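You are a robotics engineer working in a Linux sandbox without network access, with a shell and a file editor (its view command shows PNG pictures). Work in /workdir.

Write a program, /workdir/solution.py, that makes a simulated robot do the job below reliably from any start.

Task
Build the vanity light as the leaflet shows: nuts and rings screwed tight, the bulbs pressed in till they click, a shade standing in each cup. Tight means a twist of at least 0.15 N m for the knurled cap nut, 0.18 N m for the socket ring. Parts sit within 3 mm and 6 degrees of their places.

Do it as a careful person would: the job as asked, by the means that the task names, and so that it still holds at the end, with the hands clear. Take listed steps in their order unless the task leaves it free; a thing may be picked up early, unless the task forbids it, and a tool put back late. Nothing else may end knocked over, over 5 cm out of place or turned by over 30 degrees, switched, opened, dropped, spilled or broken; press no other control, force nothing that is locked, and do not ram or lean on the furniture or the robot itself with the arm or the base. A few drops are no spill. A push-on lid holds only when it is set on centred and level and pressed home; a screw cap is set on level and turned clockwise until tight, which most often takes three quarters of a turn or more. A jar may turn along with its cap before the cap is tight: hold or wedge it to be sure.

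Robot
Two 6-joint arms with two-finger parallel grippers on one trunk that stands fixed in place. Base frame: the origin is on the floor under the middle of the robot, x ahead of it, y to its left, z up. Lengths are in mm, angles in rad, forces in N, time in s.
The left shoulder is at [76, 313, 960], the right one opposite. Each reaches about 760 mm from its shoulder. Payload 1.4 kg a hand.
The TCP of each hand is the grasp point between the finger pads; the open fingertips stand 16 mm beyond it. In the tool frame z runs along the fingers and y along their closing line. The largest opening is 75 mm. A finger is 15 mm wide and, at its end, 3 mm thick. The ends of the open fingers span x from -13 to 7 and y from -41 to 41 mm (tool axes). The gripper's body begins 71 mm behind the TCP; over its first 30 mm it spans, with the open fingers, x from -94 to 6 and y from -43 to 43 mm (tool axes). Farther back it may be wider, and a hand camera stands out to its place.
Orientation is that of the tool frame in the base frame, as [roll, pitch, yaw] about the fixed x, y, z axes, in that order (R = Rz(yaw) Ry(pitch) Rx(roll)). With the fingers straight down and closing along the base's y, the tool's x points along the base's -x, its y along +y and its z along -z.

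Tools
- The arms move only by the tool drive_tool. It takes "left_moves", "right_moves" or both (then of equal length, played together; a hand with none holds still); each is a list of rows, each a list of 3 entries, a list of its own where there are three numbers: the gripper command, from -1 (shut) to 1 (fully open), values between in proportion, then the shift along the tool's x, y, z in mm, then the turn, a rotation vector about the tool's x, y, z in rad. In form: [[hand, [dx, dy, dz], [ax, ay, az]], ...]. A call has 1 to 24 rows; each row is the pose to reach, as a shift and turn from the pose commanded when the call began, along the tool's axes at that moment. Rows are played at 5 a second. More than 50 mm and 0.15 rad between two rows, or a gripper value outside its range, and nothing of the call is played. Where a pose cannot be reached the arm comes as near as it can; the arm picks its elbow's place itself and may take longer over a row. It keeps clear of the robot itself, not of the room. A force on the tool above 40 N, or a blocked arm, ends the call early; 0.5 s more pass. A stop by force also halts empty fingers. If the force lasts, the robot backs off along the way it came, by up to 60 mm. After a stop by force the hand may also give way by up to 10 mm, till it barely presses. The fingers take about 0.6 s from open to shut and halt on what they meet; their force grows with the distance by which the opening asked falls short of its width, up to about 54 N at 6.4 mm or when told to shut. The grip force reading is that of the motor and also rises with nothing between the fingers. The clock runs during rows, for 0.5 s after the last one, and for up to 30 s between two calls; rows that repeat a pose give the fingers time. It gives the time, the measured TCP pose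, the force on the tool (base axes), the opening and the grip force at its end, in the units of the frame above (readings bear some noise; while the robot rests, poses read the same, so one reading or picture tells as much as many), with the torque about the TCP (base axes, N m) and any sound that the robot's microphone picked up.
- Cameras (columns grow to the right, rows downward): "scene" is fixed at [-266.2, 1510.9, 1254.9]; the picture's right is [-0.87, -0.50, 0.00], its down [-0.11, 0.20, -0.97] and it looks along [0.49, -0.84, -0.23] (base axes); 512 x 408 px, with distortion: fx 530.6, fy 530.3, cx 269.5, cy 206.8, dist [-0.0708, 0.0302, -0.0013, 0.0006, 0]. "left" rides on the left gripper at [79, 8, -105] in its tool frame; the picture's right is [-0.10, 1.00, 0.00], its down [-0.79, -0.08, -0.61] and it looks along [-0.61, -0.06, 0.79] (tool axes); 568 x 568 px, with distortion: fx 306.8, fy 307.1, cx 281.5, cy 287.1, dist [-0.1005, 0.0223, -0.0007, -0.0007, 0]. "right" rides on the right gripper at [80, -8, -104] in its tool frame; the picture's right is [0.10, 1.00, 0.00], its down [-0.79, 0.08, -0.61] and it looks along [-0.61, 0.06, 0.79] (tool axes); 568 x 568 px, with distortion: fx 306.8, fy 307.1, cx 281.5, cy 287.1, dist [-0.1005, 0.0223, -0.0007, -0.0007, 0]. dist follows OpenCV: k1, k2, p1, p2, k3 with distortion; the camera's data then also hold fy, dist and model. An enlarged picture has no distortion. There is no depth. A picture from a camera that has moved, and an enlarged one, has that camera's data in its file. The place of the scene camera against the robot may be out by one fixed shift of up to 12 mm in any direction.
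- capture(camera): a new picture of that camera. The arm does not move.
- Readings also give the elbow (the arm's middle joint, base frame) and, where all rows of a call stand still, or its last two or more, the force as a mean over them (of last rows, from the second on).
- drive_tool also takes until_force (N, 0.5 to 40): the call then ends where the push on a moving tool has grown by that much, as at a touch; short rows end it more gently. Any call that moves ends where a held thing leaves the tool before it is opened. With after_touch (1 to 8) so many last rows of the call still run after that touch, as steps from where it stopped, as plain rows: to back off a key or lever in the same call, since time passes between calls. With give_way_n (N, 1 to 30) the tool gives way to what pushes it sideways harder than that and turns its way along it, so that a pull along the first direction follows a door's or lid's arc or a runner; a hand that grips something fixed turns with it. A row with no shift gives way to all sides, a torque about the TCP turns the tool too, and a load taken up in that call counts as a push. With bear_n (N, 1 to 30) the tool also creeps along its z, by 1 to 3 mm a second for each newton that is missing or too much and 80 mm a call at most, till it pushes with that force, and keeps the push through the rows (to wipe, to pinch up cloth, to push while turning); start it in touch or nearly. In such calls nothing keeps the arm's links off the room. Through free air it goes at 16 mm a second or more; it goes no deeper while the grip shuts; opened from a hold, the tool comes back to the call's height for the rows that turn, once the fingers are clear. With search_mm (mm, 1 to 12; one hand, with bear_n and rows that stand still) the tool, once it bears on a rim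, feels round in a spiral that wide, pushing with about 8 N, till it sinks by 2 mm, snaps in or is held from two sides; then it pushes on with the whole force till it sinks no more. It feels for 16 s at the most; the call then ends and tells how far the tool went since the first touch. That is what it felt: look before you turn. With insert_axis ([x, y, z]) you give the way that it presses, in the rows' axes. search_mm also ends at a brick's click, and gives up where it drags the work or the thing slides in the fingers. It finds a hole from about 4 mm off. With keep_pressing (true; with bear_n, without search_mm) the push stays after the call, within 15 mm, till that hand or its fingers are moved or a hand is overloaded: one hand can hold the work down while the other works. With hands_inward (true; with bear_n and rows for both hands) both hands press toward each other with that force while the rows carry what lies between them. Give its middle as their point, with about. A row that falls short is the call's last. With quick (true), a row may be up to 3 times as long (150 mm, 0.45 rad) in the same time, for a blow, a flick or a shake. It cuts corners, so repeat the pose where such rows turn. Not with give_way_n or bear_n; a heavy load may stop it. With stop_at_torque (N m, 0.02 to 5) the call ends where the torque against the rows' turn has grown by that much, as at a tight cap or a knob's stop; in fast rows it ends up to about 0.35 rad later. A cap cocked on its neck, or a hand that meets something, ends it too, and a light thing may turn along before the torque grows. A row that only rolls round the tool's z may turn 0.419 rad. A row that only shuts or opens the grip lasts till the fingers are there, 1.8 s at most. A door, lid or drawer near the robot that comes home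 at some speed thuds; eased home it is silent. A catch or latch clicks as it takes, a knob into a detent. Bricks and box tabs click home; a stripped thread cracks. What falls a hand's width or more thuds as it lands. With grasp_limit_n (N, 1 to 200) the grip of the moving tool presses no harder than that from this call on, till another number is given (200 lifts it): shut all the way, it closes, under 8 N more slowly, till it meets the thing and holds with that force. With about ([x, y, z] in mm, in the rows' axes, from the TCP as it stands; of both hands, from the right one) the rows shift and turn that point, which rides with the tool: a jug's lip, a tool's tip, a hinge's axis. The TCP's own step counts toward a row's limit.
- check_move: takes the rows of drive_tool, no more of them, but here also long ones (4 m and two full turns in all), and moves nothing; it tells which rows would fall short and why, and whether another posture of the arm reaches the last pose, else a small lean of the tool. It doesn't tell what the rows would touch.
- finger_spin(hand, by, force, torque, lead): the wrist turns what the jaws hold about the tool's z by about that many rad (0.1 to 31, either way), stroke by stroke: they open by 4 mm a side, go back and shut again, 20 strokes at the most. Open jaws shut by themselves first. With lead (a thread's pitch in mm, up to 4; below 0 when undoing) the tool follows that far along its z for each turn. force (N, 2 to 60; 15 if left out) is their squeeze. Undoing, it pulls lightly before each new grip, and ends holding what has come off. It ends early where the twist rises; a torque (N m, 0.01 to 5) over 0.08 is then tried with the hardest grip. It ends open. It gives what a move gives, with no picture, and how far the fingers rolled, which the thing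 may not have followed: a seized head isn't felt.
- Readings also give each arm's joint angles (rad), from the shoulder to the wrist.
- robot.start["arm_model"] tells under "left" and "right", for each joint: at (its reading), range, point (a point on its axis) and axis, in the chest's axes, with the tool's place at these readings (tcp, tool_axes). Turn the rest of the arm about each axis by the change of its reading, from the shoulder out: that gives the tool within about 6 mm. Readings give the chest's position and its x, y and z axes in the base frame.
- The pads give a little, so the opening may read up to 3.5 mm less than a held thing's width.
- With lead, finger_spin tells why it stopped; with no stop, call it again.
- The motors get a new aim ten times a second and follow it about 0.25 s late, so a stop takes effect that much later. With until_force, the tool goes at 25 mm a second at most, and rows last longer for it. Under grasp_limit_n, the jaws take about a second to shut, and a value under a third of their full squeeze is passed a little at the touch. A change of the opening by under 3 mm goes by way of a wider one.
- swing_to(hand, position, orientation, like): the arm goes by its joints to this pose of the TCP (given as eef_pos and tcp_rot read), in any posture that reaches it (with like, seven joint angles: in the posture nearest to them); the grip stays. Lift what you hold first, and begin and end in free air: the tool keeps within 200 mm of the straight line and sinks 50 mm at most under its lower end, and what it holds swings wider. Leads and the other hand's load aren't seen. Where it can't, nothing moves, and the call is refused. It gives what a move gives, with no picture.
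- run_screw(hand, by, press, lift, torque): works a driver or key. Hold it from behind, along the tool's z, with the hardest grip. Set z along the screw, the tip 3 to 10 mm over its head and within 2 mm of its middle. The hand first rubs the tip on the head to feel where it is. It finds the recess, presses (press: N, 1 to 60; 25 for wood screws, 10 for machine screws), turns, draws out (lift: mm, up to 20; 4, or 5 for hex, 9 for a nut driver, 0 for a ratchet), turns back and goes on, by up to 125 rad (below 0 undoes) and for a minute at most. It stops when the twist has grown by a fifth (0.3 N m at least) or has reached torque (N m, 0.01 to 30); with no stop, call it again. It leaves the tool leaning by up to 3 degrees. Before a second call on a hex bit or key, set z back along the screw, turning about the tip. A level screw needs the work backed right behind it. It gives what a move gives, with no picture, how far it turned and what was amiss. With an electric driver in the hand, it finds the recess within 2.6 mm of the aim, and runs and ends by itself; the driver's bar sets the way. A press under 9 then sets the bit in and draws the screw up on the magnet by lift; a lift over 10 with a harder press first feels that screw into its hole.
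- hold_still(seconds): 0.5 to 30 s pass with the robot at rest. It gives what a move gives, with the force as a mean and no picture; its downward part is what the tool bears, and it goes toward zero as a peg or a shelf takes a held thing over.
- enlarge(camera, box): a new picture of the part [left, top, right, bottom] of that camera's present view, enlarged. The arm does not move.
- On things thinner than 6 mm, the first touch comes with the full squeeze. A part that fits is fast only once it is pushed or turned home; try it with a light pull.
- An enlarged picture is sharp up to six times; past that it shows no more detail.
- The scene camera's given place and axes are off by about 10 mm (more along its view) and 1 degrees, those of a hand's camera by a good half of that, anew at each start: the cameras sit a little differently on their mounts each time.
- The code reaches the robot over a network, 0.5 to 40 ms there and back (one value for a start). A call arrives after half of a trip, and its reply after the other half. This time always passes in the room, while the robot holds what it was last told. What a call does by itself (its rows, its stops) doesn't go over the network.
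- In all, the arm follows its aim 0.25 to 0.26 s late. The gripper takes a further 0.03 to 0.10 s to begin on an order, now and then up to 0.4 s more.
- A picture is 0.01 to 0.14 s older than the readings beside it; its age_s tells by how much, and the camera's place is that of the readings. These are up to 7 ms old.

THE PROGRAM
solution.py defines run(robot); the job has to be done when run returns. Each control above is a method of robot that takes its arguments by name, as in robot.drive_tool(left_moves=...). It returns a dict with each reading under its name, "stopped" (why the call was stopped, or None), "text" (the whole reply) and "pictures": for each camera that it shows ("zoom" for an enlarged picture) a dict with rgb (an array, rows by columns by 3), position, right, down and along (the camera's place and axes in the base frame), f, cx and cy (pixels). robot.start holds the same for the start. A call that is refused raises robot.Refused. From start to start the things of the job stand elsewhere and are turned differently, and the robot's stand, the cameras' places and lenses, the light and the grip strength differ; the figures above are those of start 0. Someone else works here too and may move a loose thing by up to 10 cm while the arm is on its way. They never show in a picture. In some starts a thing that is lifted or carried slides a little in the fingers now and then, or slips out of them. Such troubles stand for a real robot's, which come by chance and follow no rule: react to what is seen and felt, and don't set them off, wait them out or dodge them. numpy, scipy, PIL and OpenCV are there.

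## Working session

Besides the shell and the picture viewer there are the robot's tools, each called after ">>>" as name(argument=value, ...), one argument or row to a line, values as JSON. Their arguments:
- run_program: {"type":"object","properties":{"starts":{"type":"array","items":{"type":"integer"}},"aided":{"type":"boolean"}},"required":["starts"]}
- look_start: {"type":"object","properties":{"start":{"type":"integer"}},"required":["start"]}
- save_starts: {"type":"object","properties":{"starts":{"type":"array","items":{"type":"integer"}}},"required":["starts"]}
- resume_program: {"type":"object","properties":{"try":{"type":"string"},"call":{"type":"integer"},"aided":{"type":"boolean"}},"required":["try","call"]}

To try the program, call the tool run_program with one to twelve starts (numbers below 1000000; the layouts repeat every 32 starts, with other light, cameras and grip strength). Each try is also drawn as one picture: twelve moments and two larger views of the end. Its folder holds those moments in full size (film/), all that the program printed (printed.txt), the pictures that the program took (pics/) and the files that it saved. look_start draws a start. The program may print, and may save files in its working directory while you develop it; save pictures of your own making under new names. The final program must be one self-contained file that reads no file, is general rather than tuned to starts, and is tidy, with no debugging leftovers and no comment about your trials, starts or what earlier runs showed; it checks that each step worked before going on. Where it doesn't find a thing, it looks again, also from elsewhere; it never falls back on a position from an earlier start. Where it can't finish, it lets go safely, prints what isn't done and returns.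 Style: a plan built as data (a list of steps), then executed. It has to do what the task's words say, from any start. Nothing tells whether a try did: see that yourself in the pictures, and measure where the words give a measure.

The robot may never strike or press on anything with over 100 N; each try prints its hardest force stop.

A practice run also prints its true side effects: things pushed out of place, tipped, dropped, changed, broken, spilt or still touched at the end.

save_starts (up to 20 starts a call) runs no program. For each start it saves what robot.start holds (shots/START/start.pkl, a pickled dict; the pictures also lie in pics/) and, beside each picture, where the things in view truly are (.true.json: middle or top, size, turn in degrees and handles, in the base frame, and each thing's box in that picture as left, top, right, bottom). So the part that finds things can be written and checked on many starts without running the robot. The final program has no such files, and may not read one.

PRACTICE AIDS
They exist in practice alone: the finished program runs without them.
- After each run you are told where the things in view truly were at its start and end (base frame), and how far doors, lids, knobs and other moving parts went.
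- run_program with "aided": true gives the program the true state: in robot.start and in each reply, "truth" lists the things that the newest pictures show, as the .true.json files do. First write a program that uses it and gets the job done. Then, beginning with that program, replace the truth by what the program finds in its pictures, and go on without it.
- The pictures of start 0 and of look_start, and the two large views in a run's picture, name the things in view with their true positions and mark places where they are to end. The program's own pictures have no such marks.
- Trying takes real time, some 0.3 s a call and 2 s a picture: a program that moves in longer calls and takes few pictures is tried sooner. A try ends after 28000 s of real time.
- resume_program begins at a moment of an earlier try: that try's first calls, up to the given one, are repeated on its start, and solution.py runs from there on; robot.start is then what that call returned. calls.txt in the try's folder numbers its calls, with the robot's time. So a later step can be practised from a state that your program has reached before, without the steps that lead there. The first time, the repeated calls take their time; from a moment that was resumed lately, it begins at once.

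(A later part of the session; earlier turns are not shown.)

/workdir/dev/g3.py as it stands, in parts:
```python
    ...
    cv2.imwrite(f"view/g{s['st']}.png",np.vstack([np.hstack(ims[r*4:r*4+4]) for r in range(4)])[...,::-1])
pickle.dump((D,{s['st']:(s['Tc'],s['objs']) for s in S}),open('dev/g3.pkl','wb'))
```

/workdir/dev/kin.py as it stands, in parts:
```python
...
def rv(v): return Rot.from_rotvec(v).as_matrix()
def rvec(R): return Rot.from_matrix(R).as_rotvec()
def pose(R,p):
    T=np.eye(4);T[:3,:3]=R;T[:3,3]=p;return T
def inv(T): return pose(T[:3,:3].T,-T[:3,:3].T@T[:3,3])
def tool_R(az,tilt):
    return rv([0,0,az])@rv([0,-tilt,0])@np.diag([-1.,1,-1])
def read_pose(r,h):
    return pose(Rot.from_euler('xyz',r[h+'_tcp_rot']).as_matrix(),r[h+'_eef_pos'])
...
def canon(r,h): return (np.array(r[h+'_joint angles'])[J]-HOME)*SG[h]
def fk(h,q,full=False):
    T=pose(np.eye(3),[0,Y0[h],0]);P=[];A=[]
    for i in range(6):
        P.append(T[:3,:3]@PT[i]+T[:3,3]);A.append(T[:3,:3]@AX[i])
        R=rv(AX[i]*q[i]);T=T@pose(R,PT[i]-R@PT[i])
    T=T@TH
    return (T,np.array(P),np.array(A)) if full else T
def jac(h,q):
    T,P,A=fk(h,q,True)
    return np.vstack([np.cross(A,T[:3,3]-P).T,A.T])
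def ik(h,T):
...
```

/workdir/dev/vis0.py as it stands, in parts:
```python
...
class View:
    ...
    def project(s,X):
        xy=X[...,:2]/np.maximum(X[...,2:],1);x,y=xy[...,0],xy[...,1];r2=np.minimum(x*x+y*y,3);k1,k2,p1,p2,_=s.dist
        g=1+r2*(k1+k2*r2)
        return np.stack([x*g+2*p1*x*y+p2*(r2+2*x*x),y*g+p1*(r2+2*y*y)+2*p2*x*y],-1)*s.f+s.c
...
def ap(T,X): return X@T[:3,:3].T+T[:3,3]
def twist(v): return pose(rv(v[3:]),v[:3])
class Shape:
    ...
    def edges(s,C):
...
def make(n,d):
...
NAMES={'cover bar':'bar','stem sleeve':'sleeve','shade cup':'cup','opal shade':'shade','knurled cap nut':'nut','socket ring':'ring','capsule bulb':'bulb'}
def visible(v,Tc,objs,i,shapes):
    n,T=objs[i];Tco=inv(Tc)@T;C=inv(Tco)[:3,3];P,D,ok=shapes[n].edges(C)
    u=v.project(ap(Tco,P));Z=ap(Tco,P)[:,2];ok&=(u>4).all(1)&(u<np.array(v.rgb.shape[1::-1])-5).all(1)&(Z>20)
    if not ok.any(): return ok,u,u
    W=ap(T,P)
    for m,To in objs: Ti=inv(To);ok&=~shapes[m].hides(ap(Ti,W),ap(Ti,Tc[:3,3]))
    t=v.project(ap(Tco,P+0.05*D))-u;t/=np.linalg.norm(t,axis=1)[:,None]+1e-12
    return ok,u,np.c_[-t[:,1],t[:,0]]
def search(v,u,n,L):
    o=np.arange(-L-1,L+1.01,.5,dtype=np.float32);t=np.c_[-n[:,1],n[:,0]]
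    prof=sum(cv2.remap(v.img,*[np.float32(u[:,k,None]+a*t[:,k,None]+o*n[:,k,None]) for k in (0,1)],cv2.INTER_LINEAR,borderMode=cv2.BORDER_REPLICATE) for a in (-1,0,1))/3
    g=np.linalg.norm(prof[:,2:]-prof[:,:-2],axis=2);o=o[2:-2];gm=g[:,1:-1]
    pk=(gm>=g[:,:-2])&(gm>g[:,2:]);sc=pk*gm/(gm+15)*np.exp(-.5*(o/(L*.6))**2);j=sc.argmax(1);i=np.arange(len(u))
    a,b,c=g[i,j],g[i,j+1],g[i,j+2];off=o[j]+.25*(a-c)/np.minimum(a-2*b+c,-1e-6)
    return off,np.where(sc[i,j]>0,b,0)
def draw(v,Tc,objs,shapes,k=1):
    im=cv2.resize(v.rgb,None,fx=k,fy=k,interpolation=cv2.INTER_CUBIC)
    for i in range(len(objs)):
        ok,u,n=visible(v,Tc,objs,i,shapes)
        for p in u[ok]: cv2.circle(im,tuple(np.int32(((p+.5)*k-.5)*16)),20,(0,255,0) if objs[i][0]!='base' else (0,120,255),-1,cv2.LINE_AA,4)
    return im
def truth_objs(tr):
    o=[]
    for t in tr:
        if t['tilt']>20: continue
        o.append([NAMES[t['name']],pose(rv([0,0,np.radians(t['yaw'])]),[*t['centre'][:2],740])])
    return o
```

View /workdir/view/g2.png

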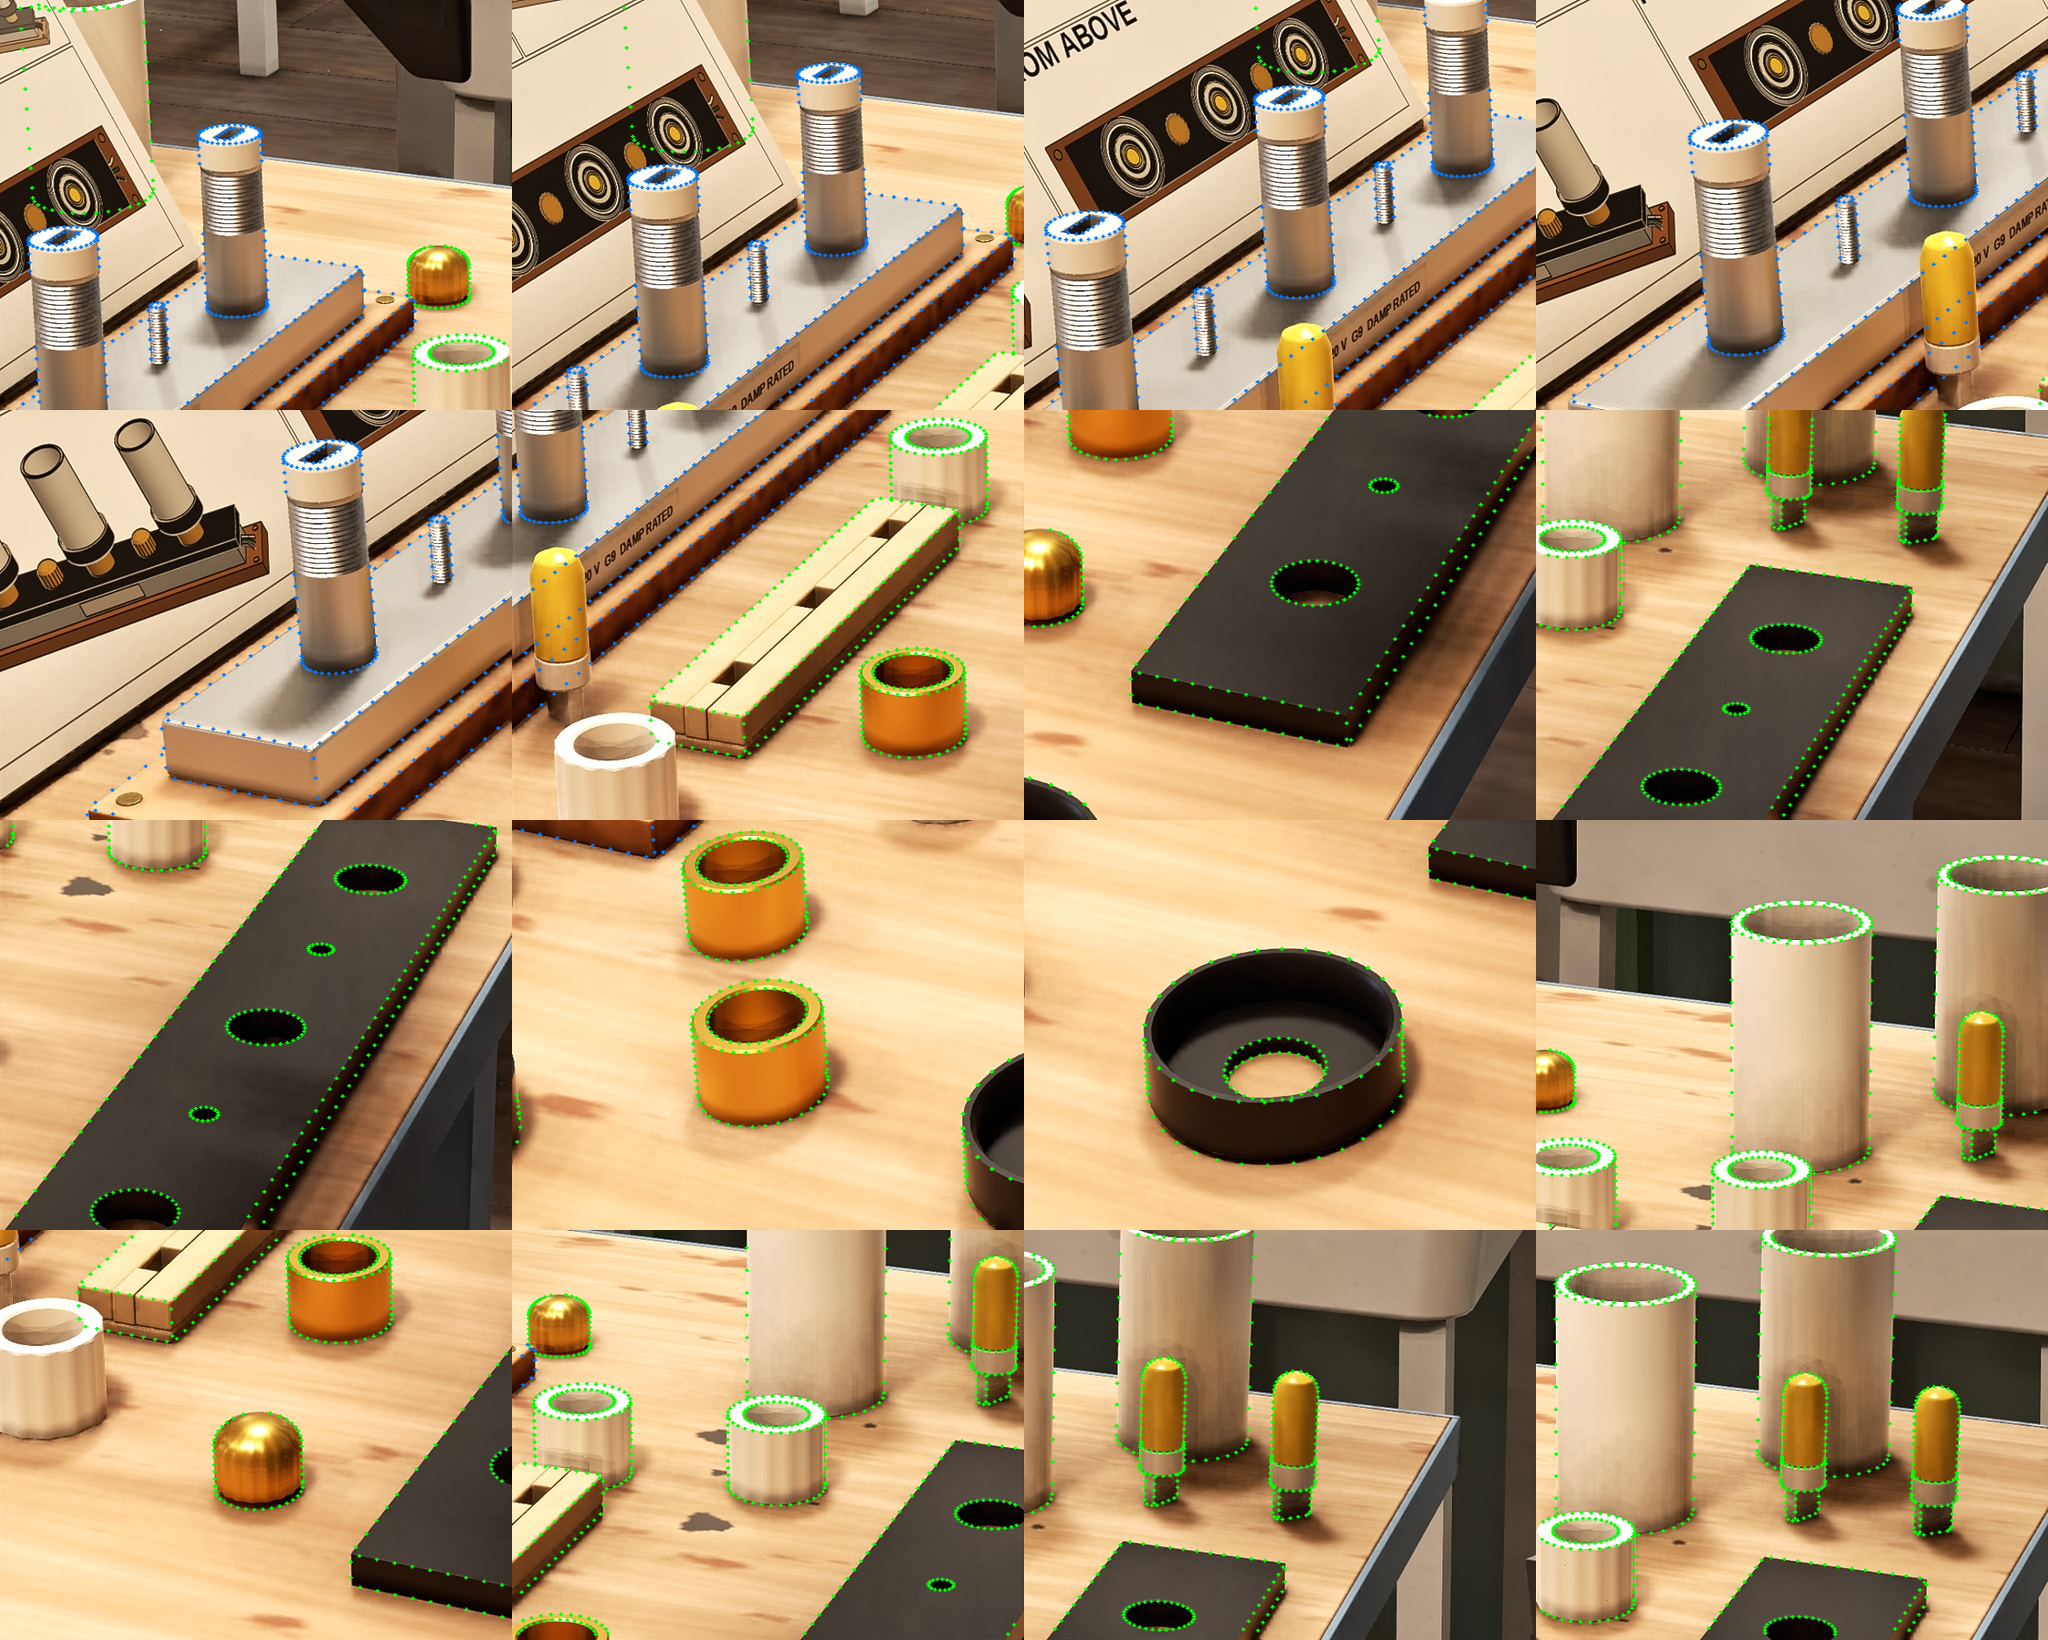

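```bash
cd /workdir; cat > dev/gfit.py <<'E'
import pickle,sys
sys.path.insert(0,'dev')
from vis0 import *
from scipy.optimize import least_squares
np.set_printoptions(precision=2,suppress=True,linewidth=180)
D=pickle.load(open('dev/g3.pkl','rb'))[0];D['cu_ri']=26.3;D['cu_ro']=28.5
shapes={n:make(n,D) for n in list(NAMES.values())+['base','rack']}
def field(v,sig):
    im=cv2.GaussianBlur(v.rgb.astype(np.float32),(0,0),sig);gx=cv2.Sobel(im,-1,1,0)/8*sig;gy=cv2.Sobel(im,-1,0,1)/8*sig
    a,b,c=(gx*gx).sum(2),(gx*gy).sum(2),(gy*gy).sum(2);return np.dstack([a-c,2*b])/(a+c+100)[...,None]
def handmask(pics):
    m=np.max([p['rgb'].max(2) for p in pics],0);m=np.percentile([p['rgb'].max(2) for p in pics],80,axis=0)<75
    m[:200]=0;m[430:]=1
    return cv2.dilate(m.astype(np.uint8),np.ones((9,9)))>0
def collect(v,Tc,objs,mask):
    X=[];Dd=[];U=[];N=[]
    for i,(nm,T) in enumerate(objs):
        ok,u,n=visible(v,Tc,objs,i,shapes)
        if mask is not None:
            ui=np.clip(np.int32(u),0,567);ok&=~mask[ui[:,1],ui[:,0]]
        if not ok.any(): continue
        P,d,_=shapes[nm].edges(ap(inv(T),Tc[:3,3]));X.append(ap(T,P[ok]));U.append(u[ok]);N.append(n[ok])
    return np.vstack(X),np.vstack(U),np.vstack(N)
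def fitcam(v,Tc,objs,mask,coarse=True):
    if coarse:
        for sig,R,st in ((3,.12,.015),(1.5,.024,.006)):
            F=field(v,sig);X,u,n=collect(v,Tc,objs,mask);X=ap(inv(Tc),X[::2]);n=n[::2];w=np.c_[n[:,0]**2-n[:,1]**2,2*n[:,0]*n[:,1]]
            d=np.mgrid[-R:R+1e-9:st,-R:R+1e-9:st,-R:R+1e-9:2*st].reshape(3,-1).T
            U=np.int32(np.round(v.project(X[None]@rv(d))));s=(F[np.clip(U[...,1],0,F.shape[0]-1),np.clip(U[...,0],0,F.shape[1]-1)]*w).sum(2).mean(1)
            Tc=Tc@pose(rv(d[s.argmax()]),[0,0,0])
    for L in (10,8,8,6,6,4,4,3,2,2):
        X,u,n=collect(v,Tc,objs,mask);off,g=search(v,u,n,L);u=u+off[:,None]*n;n=n*(g/(g+15))[:,None]
        r=least_squares(lambda x:((v.project(ap(inv(Tc@twist(x)),X))-u)*n).sum(1),np.zeros(6),loss='cauchy',f_scale=L/4,x_scale=[1,1,1,3e-3,3e-3,3e-3]);Tc=Tc@twist(r.x)
    return Tc,np.mean((np.abs(off)<1)&(g>8)),len(off),r.jac.T@r.jac
E
cat > dev/c1.py <<'E'
from gfit import *
log=pickle.load(open('runs/004_start9/log.pkl','rb'));start=log[0][2]
objs=truth_objs(start['truth']);Rb=rv([0,0,-np.pi/2])
objs+=[['base',pose(Rb,[590.5,-30.5,740])],['rack',pose(Rb,[500.8,-31,740])]]
out=[];ims=[]
for h in ('left','right'):
    pics=[];last=None
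    for n,k,r in log:
        if h+'_eef_pos' in r: last=r
        if n=='capture' and k['camera']==h: pics.append((r['pictures'][h],last))
    mask=handmask([p for p,_ in pics]);prev=None
    for p,r in pics:
        v=View(p);Tc,q,n,H=fitcam(v,v.T,objs,mask);E=inv(v.T)@Tc;M=inv(read_pose(r,h))@v.T
        print(h,'%.2f %d'%(q,n),E[:3,3],np.degrees(rvec(E[:3,:3])),M[:3,3]);out.append((h,v.T,Tc,q,H));ims.append(draw(v,Tc,objs,shapes))
pickle.dump(out,open('dev/c1.pkl','wb'))
ims=ims[1:13:2]+ims[15::2][:6]
cv2.imwrite('view/m.png',cv2.resize(np.vstack([np.hstack(ims[r*4:r*4+4]) for r in range(3)])[...,::-1],None,fx=.8,fy=.8,interpolation=cv2.INTER_AREA))
E
export OMP_NUM_THREADS=1; time python3 dev/c1.py
```

```text
left 0.73 1868 [-5.32  2.43  0.06] [-1.4   0.99  2.04] [  79.55    7.43 -105.07]
left 0.77 1807 [-4.06  1.61 -1.31] [-1.36  1.31  1.52] [  79.73    7.29 -104.95]
left 0.78 1443 [-4.7  -0.03 -4.02] [0.4  0.82 1.52] [  78.54    6.95 -104.57]
left 0.73 822 [-3.74  3.07 -1.39] [-1.22  0.68  1.51] [  79.62    7.08 -104.8 ]
left 0.75 930 [-2.84  3.95 -0.39] [-0.29  1.98  1.72] [  79.29    7.17 -104.86]
left 0.80 680 [-3.63  0.81 -4.41] [-1.6  -0.71  1.19] [  79.48    6.74 -104.98]
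left 0.80 752 [-2.23 -0.26 -0.88] [-1.11  2.3   0.94] [  79.29    7.58 -105.76]
left 0.75 704 [-1.41  0.35 -4.3 ] [-1.78 -0.57  0.81] [  79.88    7.04 -105.06]
left 0.73 1577 [-3.23  7.94  0.49] [0.89 2.05 0.92] [  79.13    8.12 -104.79]
left 0.73 1420 [-2.29  9.48 -0.26] [0.57 1.79 0.84] [  78.84    8.03 -105.56]
left 0.72 970 [ 3.52 -2.67 -1.59] [-2.12 -1.16  0.62] [  79.9     7.35 -104.79]
left 0.67 337 [-3.76  0.12 -6.11] [-1.26  2.4   0.39] [  78.95    7.77 -104.87]
left 0.73 900 [-1.12  0.57 -0.18] [-1.77  1.32  1.08] [  80.33    7.27 -105.2 ]
left 0.75 1365 [-3.92  0.41 -0.4 ] [-1.39  1.4   1.26] [  79.44    7.4  -104.92]
right 0.85 1735 [-10.76   2.63   4.38] [ 6.03  2.53 -2.66] [  80.44   -8.15 -106.46]
right 0.76 1283 [-13.55  -1.25   0.16] [ 5.98  1.83 -2.53] [  78.92   -7.81 -105.65]
right 0.77 826 [-16.86  -4.05   1.19] [ 4.87  1.78 -2.75] [  79.46   -7.55 -105.85]
right 0.72 953 [-16.16  -6.18  -1.83] [ 4.89  1.48 -0.43] [  79.8    -7.64 -105.98]
right 0.82 744 [-16.28  -5.08   3.22] [ 3.97  1.71 -4.97] [  79.21   -7.67 -105.87]
right 0.80 814 [-14.32  -5.23   4.2 ] [ 4.98 -0.03 -2.85] [  79.64   -8.4  -106.64]
right 0.86 624 [-13.84  -3.05   4.29] [ 3.39  1.43 -5.56] [  79.67   -8.2  -105.84]
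right 0.80 1218 [-17.42   0.8   -1.97] [3.4  3.45 0.34] [  79.65   -7.3  -105.3 ]
right 0.79 1201 [-20.1   -5.43  -0.32] [ 1.45  5.04 -0.26] [  79.54   -7.03 -106.07]
right 0.84 875 [-8.06 -3.4   4.07] [ 0.71 -0.53 -5.84] [  79.25   -8.17 -105.86]
right 0.82 461 [-6.98 -3.87  1.37] [ 5.39  0.05 -1.94] [  79.21   -8.67 -105.79]
right 0.82 920 [-9.16  4.27  3.34] [ 4.15  0.87 -2.54] [  80.64   -8.27 -106.36]
right 0.85 1140 [-11.12   7.36   0.77] [ 4.57  1.54 -2.29] [  80.28   -8.06 -105.6 ]
real	0m23.576s
user	0m21.645s
sys	0m1.895s
```

View /workdir/view/m.png

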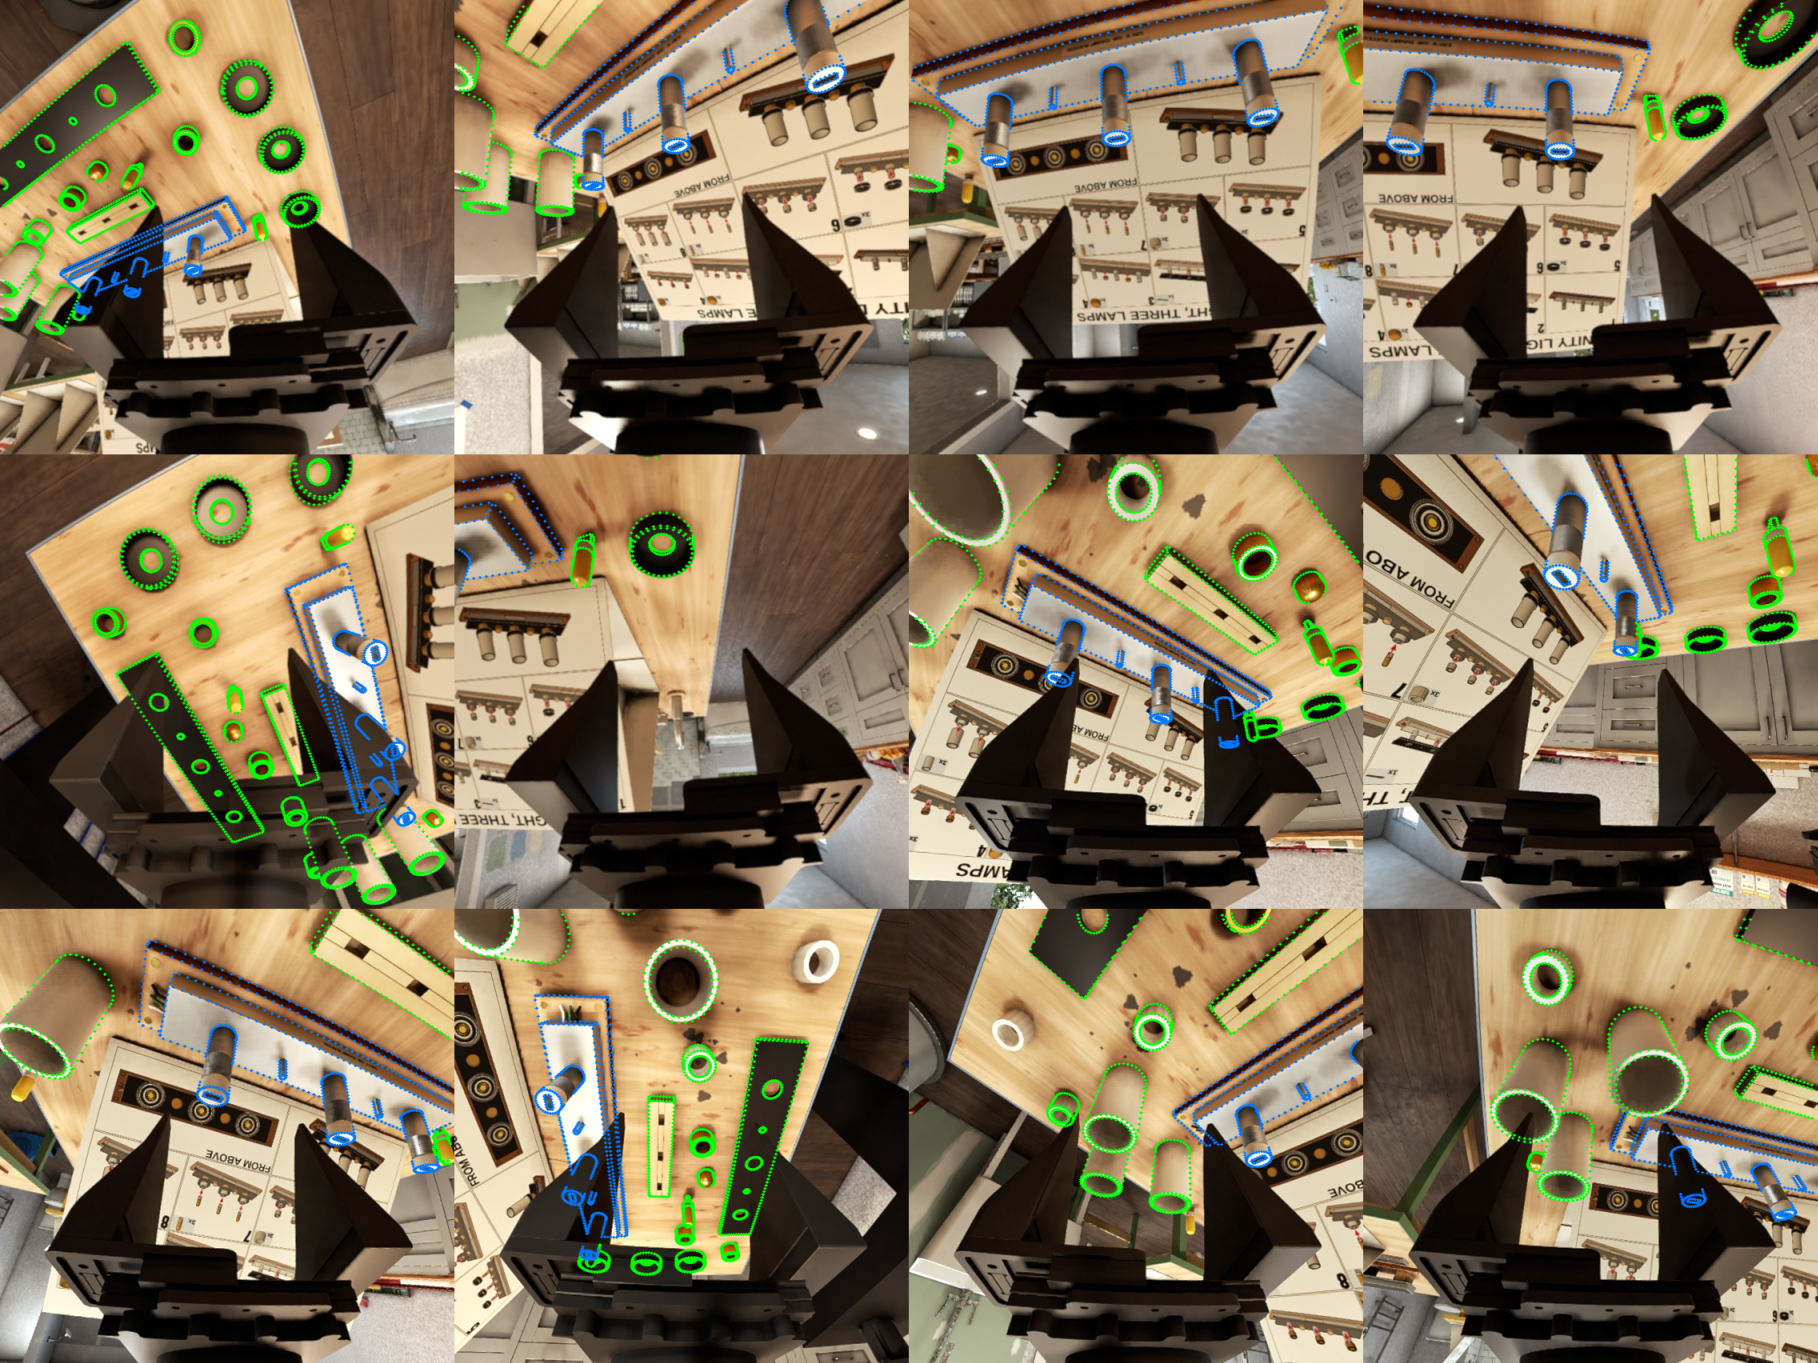

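```bash
cd /workdir; cat > dev/c2.py <<'E'
from gfit import *
out=pickle.load(open('dev/c1.pkl','rb'));log=pickle.load(open('runs/004_start9/log.pkl','rb'));start=log[0][2]
for h in ('left','right'):
    M0=inv(read_pose(start,h))@View(start['pictures'][h]).T
    data=[(ik(h,Tr@inv(M0)),Tc) for hh,Tr,Tc,q,H in out if hh==h]
    qs=np.array([d[0] for d in data]);dirs=np.sign(np.diff(np.vstack([canon(start,h),qs]),axis=0))
    def grav(q):
        T,P,A=fk(h,q,True);cs=[(P[1]+P[2])/2,(P[2]+P[3])/2,P[3]*.3+.7*P[4],T[:3,3]+T[:3,:3]@[-35,0,-110]];ms=[1.2,1.0,.4,1.0];own=[1,2,3,5]
        return np.array([sum(m*A[j]@np.cross(c-P[j],[0,0,-9.81]) for c,m,o in zip(cs,ms,own) if o>=j) for j in range(6)])/1000
    G=np.array([grav(q) for q in qs])
    for name in ('off','off+sag','off+sag+back'):
        def f(x):
            r=[]
            for (q,Tc),g,d in zip(data,G,dirs):
                dq=x[:6]+(x[12:18]*g if 'sag' in name else 0)+(x[18:24]*d if 'back' in name else 0)
                E=inv(fk(h,q+dq)@M0@twist(x[6:12]))@Tc;r.append(np.r_[E[:3,3],200*rvec(E[:3,:3])])
            return np.r_[np.ravel(r),x[:6]/.05,x[6:9]/4,x[9:12]/.01,x[12:18]/.02,x[18:]/.01]
        r=least_squares(f,np.zeros(24));R=r.fun[:6*len(data)].reshape(-1,6)
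        print(h,name,'rms',R.std(0),'off',r.x[:6]*1000,'cam',r.x[6:9],r.x[9:12]*1000,'sag',r.x[12:18]*1000,'back',r.x[18:]*1000)
    x=r.x
    for (q,Tc),g,d in zip(data,G,dirs):
        print(((ik(h,Tc@inv(M0@twist(x[6:12])))-q)*1000).round(),g,d)
E
export OMP_NUM_THREADS=1; time python3 dev/c2.py
```

```text
left off rms [1.23 0.88 1.28 1.74 3.01 1.49] off [-13.08 -24.5   50.33 -43.62  25.2    4.64] cam [ 0.82  4.5  -1.74] [-4.39  6.63  4.18] sag [0. 0. 0. 0. 0. 0.] back [0. 0. 0. 0. 0. 0.]
left off+sag rms [1.24 0.7  1.23 1.56 2.72 1.66] off [-13.91 -28.94  -1.99 -40.71  29.22   5.12] cam [ 0.92  3.56 -0.03] [-3.27  4.62  2.51] sag [-0.   -0.1  10.85 -3.12 48.76 -0.49] back [0. 0. 0. 0. 0. 0.]
left off+sag+back rms [1.72 0.57 1.11 1.22 1.62 1.06] off [-13.87 -35.68   1.72 -35.77  27.89   5.32] cam [ 0.91  2.78 -0.34] [-2.64  3.98  1.99] sag [ 0.    0.89  8.58 -2.7  29.74 -0.88] back [ 2.56  0.25  2.58 -3.24 -3.73 -8.9 ]
[-22. -29.  41. -39.  27.   4.] [ 0.    9.73  4.6  -0.06 -0.01 -0.  ] [-1.  1. -1.  1. -1.  1.]
[-16. -32.  44. -38.  26.   8.] [ 0.    9.72  4.59 -0.07 -0.   -0.  ] [ 1. -1. -1.  1.  1.  1.]
[-18. -15.  32. -10.  32.   3.] [0.   9.82 5.13 0.53 0.   0.  ] [-1. -1.  1. -1. -1.  1.]
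[-15. -24.  40. -37.  29.  -3.] [ 0.   11.06  5.54  0.87  0.   -0.  ] [-1.  1. -1. -1.  1.  1.]
[-11. -29.  53. -50.  42.  12.] [ 0.   11.42  5.53  0.83  0.11  0.  ] [ 1.  1. -1.  1. -1. -1.]
[-19. -26.  50. -45.  18. -17.] [ 0.   11.48  5.49  0.79 -0.11 -0.  ] [-1.  1. -1.  1.  1.  1.]
[ -8. -21.  46. -41.  41.  16.] [ 0.   10.94  5.32  0.64 -0.03  0.  ] [ 1. -1.  1.  1. -1. -1.]
[-17. -25.  44. -41.  19. -13.] [ 0.   10.88  5.28  0.59 -0.14 -0.  ] [-1. -1. -1.  1.  1.  1.]
[-16. -22.  38. -39.  30.  23.] [ 0.   10.3   4.66 -0.04 -0.09  0.  ] [ 1.  1. -1.  1. -1. -1.]
[-16. -24.  38. -37.  16.  15.] [ 0.   10.16  4.57 -0.12 -0.24  0.  ] [-1. -1.  1.  1.  1. -1.]
[-15. -24.  39. -38.  27. -12.] [ 0.    9.98  4.68 -0.01 -0.02  0.  ] [ 1. -1.  1. -1. -1.  1.]
[ -9. -43.  73. -49.  38.  26.] [ 0.   10.57  5.34  0.71 -0.01 -0.  ] [ 1. -1.  1. -1. -1. -1.]
[ -8. -27.  43. -46.  25.   5.] [ 0.   10.05  4.83  0.19 -0.01  0.  ] [-1.  1. -1.  1. -1. -1.]
[-15. -26.  37. -37.  24.  11.] [ 0.    8.98  4.47 -0.09 -0.01  0.  ] [-1. -1.  1.  1. -1. -1.]
right off rms [3.14 1.89 2.25 2.13 2.55 1.66] off [  -2.83   72.37 -104.94  101.32  -20.25   51.98] cam [-4.31 -1.56  0.13] [14.43  1.7   2.95] sag [0. 0. 0. 0. 0. 0.] back [0. 0. 0. 0. 0. 0.]
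right off+sag rms [3.09 1.64 2.25 1.86 2.49 1.64] off [  -2.12  108.14 -102.68  108.36  -23.51   51.17] cam [-4.17 -3.43  0.77] [11.67  3.31  4.13] sag [-0.   -3.   -3.32 14.69 20.99 -0.7 ] back [0. 0. 0. 0. 0. 0.]
right off+sag+back rms [2.85 1.25 1.77 1.86 1.23 1.03] off [ -2.39 109.92 -95.91 112.68 -23.93  52.17] cam [-3.78 -3.91 -0.68] [13.32  5.08  5.11] sag [ 0.   -2.4  -7.1  15.03 13.05 -0.66] back [  0.55   1.41   3.81  -5.    -2.34 -12.41]
[  10.  108. -139.  120.  -22.   55.] [ 0.    9.71  4.6  -0.07  0.01  0.  ] [ 1.  1. -1.  1.  1. -1.]
[  -2.   78. -114.  124.  -23.   57.] [ 0.    9.85  5.14  0.54 -0.   -0.  ] [ 1. -1.  1. -1. -1. -1.]
[  -9.   80. -134.  124.  -15.   64.] [ 0.   11.1   5.55  0.88  0.   -0.  ] [ 1.  1. -1. -1. -1. -1.]
[  -9.  103. -177.  147.  -24.   51.] [ 0.   11.42  5.52  0.82 -0.11 -0.  ] [-1.  1. -1.  1.  1.  1.]
[  -7.   88. -148.  125.  -14.   73.] [ 0.   11.5   5.48  0.78  0.11  0.  ] [ 1.  1. -1.  1. -1. -1.]
[  -8.   93. -139.  118.  -37.   41.] [ 0.   10.96  5.32  0.64  0.03 -0.  ] [-1. -1.  1.  1.  1.  1.]
[  -5.   85. -139.  120.  -16.   73.] [ 0.   10.86  5.29  0.6   0.14  0.  ] [ 1. -1. -1.  1. -1. -1.]
[   1.  102. -174.  130.  -26.   30.] [ 0.   10.19  4.68 -0.02  0.09 -0.  ] [-1. -1. -1.  1.  1.  1.]
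[  -7.   89. -147.  119.   -4.   47.] [ 0.   10.12  4.54 -0.13  0.24  0.  ] [ 1.  1.  1.  1. -1.  1.]
[   1.   82. -127.  116.  -31.   61.] [ 0.    9.97  4.68 -0.01  0.02 -0.  ] [-1. -1.  1. -1.  1. -1.]
[   4.   80. -121.  122.  -31.   22.] [ 0.   10.59  5.33  0.7   0.01  0.  ] [-1. -1.  1. -1.  1.  1.]
[   6.   82. -131.  106.  -28.   38.] [ 0.   10.07  4.82  0.18  0.01 -0.  ] [ 1. -1. -1.  1.  1.  1.]
[   5.   76. -112.   99.  -24.   43.] [ 0.    8.95  4.45 -0.1   0.01 -0.  ] [ 1. -1.  1.  1.  1.  1.]
real	0m2.386s
user	0m2.310s
sys	0m0.056s
```

```bash
cd /workdir; cat dev/kin.py > solution.py; cat >> solution.py <<'E'
import pickle,time,os
def run(robot):
    log=[];rng=np.random.default_rng(1);bx=robot.start['truth'][0]['centre'][0]+220;by=robot.start['truth'][0]['centre'][1]
    for h,sg in (('left',1),('right',-1)):
        n=0
        def snap(tag):
            r=robot.hold_still(seconds=0.5);c=robot.capture(camera=h);r.pop('text');log.append((h,tag,r,c['pictures'][h]))
        while n<30:
            p=np.array([rng.uniform(350,bx),by+sg*rng.uniform(-60,260),rng.uniform(890,950)]);az=np.arctan2(by-p[1],bx+100-p[0])+rng.uniform(-.9,.9)
            T=pose(tool_R(az,rng.uniform(-.3,.85)),p);q=ik(h,T)
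            if q is None or q[2]<-.85 or q[3]>-.08 or q[3]<-2.5 or abs(q[5])>1.9 or abs(q[4])>1.3: continue
            try: robot.swing_to(hand=h,position=p.tolist(),orientation=Rot.from_matrix(T[:3,:3]).as_euler('xyz').tolist())
            except robot.Refused as e: continue
            n+=1;snap('swing')
        T=pose(tool_R(-sg*.4,.55),[bx-60,by+sg*80,900]);q0=ik(h,T)
        robot.swing_to(hand=h,position=T[:3,3].tolist(),orientation=Rot.from_matrix(T[:3,:3]).as_euler('xyz').tolist());snap('swing')
        u=np.array([.7,1.5,-1.5,2,2,2.5])*0.01
        for k in (2,3,2,1,0,-1,-2,-3,-2,-1,0,1,2,3):
            G=fk(h,q0+k*u);D=inv(T)@G;T=G
            robot.drive_tool(**{h+'_moves':[[1,(D[:3,3]*a).tolist(),(rvec(D[:3,:3])*a).tolist()] for a in (.34,.67,1)]});snap('step')
        robot.swing_to(hand=h,position=[280,sg*440,990],orientation=[np.pi,0,np.pi])
    pickle.dump((robot.start,log),open('log.pkl','wb'))
E
```

```text
(no output)
```

>>> run_program(
  starts=[9,2,14],
  aided=true,
)

```text
start 9: the program ran to its end; ended at 196 s after 272 calls; force stops 0; side effects: none; picture: runs/007_start9/film.png
truly, at the start (base frame, mm): cover bar middle [369.0, -19.0, 744.0], turned -88.0 degrees; stem sleeve middle [362.0, 201.0, 750.0], turned 179.0 degrees; shade cup middle [435.0, 238.0, 748.0], turned 87.0 degrees; opal shade middle [489.0, -228.0, 782.0], turned -6.0 degrees; stem sleeve middle [454.0, 146.0, 750.0], turned -116.0 degrees; shade cup middle [523.0, 249.0, 748.0], turned -82.0 degrees; opal shade middle [536.0, -304.0, 782.0], turned 120.0 degrees; stem sleeve middle [447.0, -51.0, 750.0], turned -29.0 degrees; shade cup middle [627.0, 245.0, 748.0], turned 92.0 degrees; opal shade middle [613.0, -264.0, 782.0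], turned -86.0 degrees; knurled cap nut middle [433.0, 13.0, 749.0], turned 116.0 degrees; knurled cap nut middle [680.0, -300.0, 749.0], turned -47.0 degrees; socket ring middle [458.0, -308.0, 753.0], turned 3.0 degrees; capsule bulb middle [456.0, 64.0, 766.0], turned -91.0 degrees; socket ring middle [463.0, -155.0, 753.0], turned 8.0 degrees; capsule bulb middle [614.0, 179.0, 766.0], turned -80.0 degrees
truly, at the end (base frame, mm): cover bar middle [369.0, -19.0, 744.0], turned -88.0 degrees; stem sleeve middle [362.0, 201.0, 750.0], turned 179.0 degrees; shade cup middle [435.0, 238.0, 748.0], turned 87.0 degrees; opal shade middle [431.0, -217.0, 782.0], turned 1.0 degrees; stem sleeve middle [454.0, 146.0, 750.0], turned -116.0 degrees; shade cup middle [523.0, 249.0, 748.0], turned -82.0 degrees; opal shade middle [536.0, -304.0, 782.0], turned 120.0 degrees; stem sleeve middle [447.0, -51.0, 750.0], turned -29.0 degrees; shade cup middle [627.0, 245.0, 748.0], turned 92.0 degrees; opal shade middle [613.0, -264.0, 782.0], turned -86.0 degrees; knurled cap nut middle [433.0, 13.0, 749.0], turned 116.0 degrees; knurled cap nut middle [680.0, -300.0, 749.0], turned -47.0 degrees; socket ring middle [458.0, -308.0, 753.0], turned 3.0 degrees; capsule bulb middle [456.0, 64.0, 766.0], turned -91.0 degrees; socket ring middle [463.0, -155.0, 753.0], turned 8.0 degrees; capsule bulb middle [614.0, 179.0, 766.0], turned -80.0 degrees

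start 2: the program ran to its end; ended at 200 s after 274 calls; force stops 0; side effects: none; picture: runs/007_start2/film.png
truly, at the start (base frame, mm): cover bar middle [311.0, -72.0, 744.0], turned -90.0 degrees; stem sleeve middle [464.0, 122.0, 750.0], turned -61.0 degrees; shade cup middle [336.0, 181.0, 748.0], turned -73.0 degrees; opal shade middle [354.0, -361.0, 782.0], turned 110.0 degrees; stem sleeve middle [423.0, 180.0, 750.0], turned 51.0 degrees; shade cup middle [490.0, 229.0, 748.0], turned 176.0 degrees; opal shade middle [405.0, -282.0, 782.0], turned 171.0 degrees; stem sleeve middle [397.0, -34.0, 750.0], turned -32.0 degrees; shade cup middle [557.0, 145.0, 748.0], turned -96.0 degrees; opal shade middle [692.0, -353.0, 782.0], turned 151.0 degrees; knurled cap nut middle [379.0, 59.0, 749.0], turned 126.0 degrees; knurled cap nut middle [510.0, -293.0, 749.0], turned 124.0 degrees; socket ring middle [455.0, -187.0, 753.0], turned 102.0 degrees; capsule bulb middle [344.0, -298.0, 766.0], turned -115.0 degrees; socket ring middle [390.0, -199.0, 753.0], turned -172.0 degrees; capsule bulb middle [297.0, -300.0, 766.0], turned -137.0 degrees
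truly, at the end (base frame, mm): cover bar middle [311.0, -72.0, 744.0], turned -90.0 degrees; stem sleeve middle [464.0, 122.0, 750.0], turned -61.0 degrees; shade cup middle [336.0, 181.0, 748.0], turned -73.0 degrees; opal shade middle [354.0, -361.0, 782.0], turned 110.0 degrees; stem sleeve middle [423.0, 180.0, 750.0], turned 51.0 degrees; shade cup middle [490.0, 229.0, 748.0], turned 176.0 degrees; opal shade middle [405.0, -282.0, 782.0], turned 171.0 degrees; stem sleeve middle [397.0, -34.0, 750.0], turned -32.0 degrees; shade cup middle [557.0, 145.0, 748.0], turned -96.0 degrees; opal shade middle [692.0, -353.0, 782.0], turned 151.0 degrees; knurled cap nut middle [379.0, 59.0, 749.0], turned 126.0 degrees; knurled cap nut middle [510.0, -293.0, 749.0], turned 124.0 degrees; socket ring middle [455.0, -187.0, 753.0], turned 102.0 degrees; capsule bulb middle [344.0, -298.0, 766.0], turned -115.0 degrees; socket ring middle [390.0, -199.0, 753.0], turned -172.0 degrees; capsule bulb middle [297.0, -300.0, 766.0], turned -137.0 degrees

start 14: the program ran to its end; ended at 194 s after 272 calls; force stops 0; side effects: none; picture: runs/007_start14/film.png
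truly, at the start (base frame, mm): cover bar middle [424.0, -3.0, 744.0], turned -90.0 degrees; stem sleeve middle [566.0, 180.0, 750.0], turned 12.0 degrees; shade cup middle [414.0, 260.0, 748.0], turned 41.0 degrees; opal shade middle [544.0, -197.0, 782.0], turned -22.0 degrees; stem sleeve middle [492.0, -124.0, 750.0], turned -36.0 degrees; shade cup middle [633.0, 252.0, 748.0], turned 169.0 degrees; opal shade middle [770.0, -302.0, 782.0], turned 87.0 degrees; stem sleeve middle [496.0, 73.0, 750.0], turned -99.0 degrees; shade cup middle [741.0, 241.0, 748.0], turned 120.0 degrees; opal shade middle [635.0, -258.0, 782.0], turned -13.0 degrees; knurled cap nut middle [490.0, 293.0, 749.0], turned -106.0 degrees; knurled cap nut middle [480.0, -260.0, 749.0], turned -109.0 degrees; socket ring middle [571.0, -333.0, 753.0], turned 11.0 degrees; capsule bulb middle [497.0, -49.0, 766.0], turned 142.0 degrees; socket ring middle [537.0, -279.0, 753.0], turned -13.0 degrees; capsule bulb middle [444.0, -329.0, 766.0], turned 115.0 degrees
truly, at the end (base frame, mm): cover bar middle [424.0, -3.0, 744.0], turned -90.0 degrees; stem sleeve middle [566.0, 180.0, 750.0], turned 12.0 degrees; shade cup middle [414.0, 260.0, 748.0], turned 41.0 degrees; opal shade middle [544.0, -197.0, 782.0], turned -22.0 degrees; stem sleeve middle [492.0, -124.0, 750.0], turned -36.0 degrees; shade cup middle [633.0, 252.0, 748.0], turned 169.0 degrees; opal shade middle [770.0, -302.0, 782.0], turned 87.0 degrees; stem sleeve middle [496.0, 73.0, 750.0], turned -99.0 degrees; shade cup middle [741.0, 241.0, 748.0], turned 120.0 degrees; opal shade middle [635.0, -258.0, 782.0], turned -13.0 degrees; knurled cap nut middle [490.0, 293.0, 749.0], turned -106.0 degrees; knurled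 cap nut middle [480.0, -260.0, 749.0], turned -109.0 degrees; socket ring middle [571.0, -333.0, 753.0], turned 11.0 degrees; capsule bulb middle [497.0, -49.0, 766.0], turned 142.0 degrees; socket ring middle [537.0, -279.0, 753.0], turned -13.0 degrees; capsule bulb middle [444.0, -329.0, 766.0], turned 115.0 degrees
```

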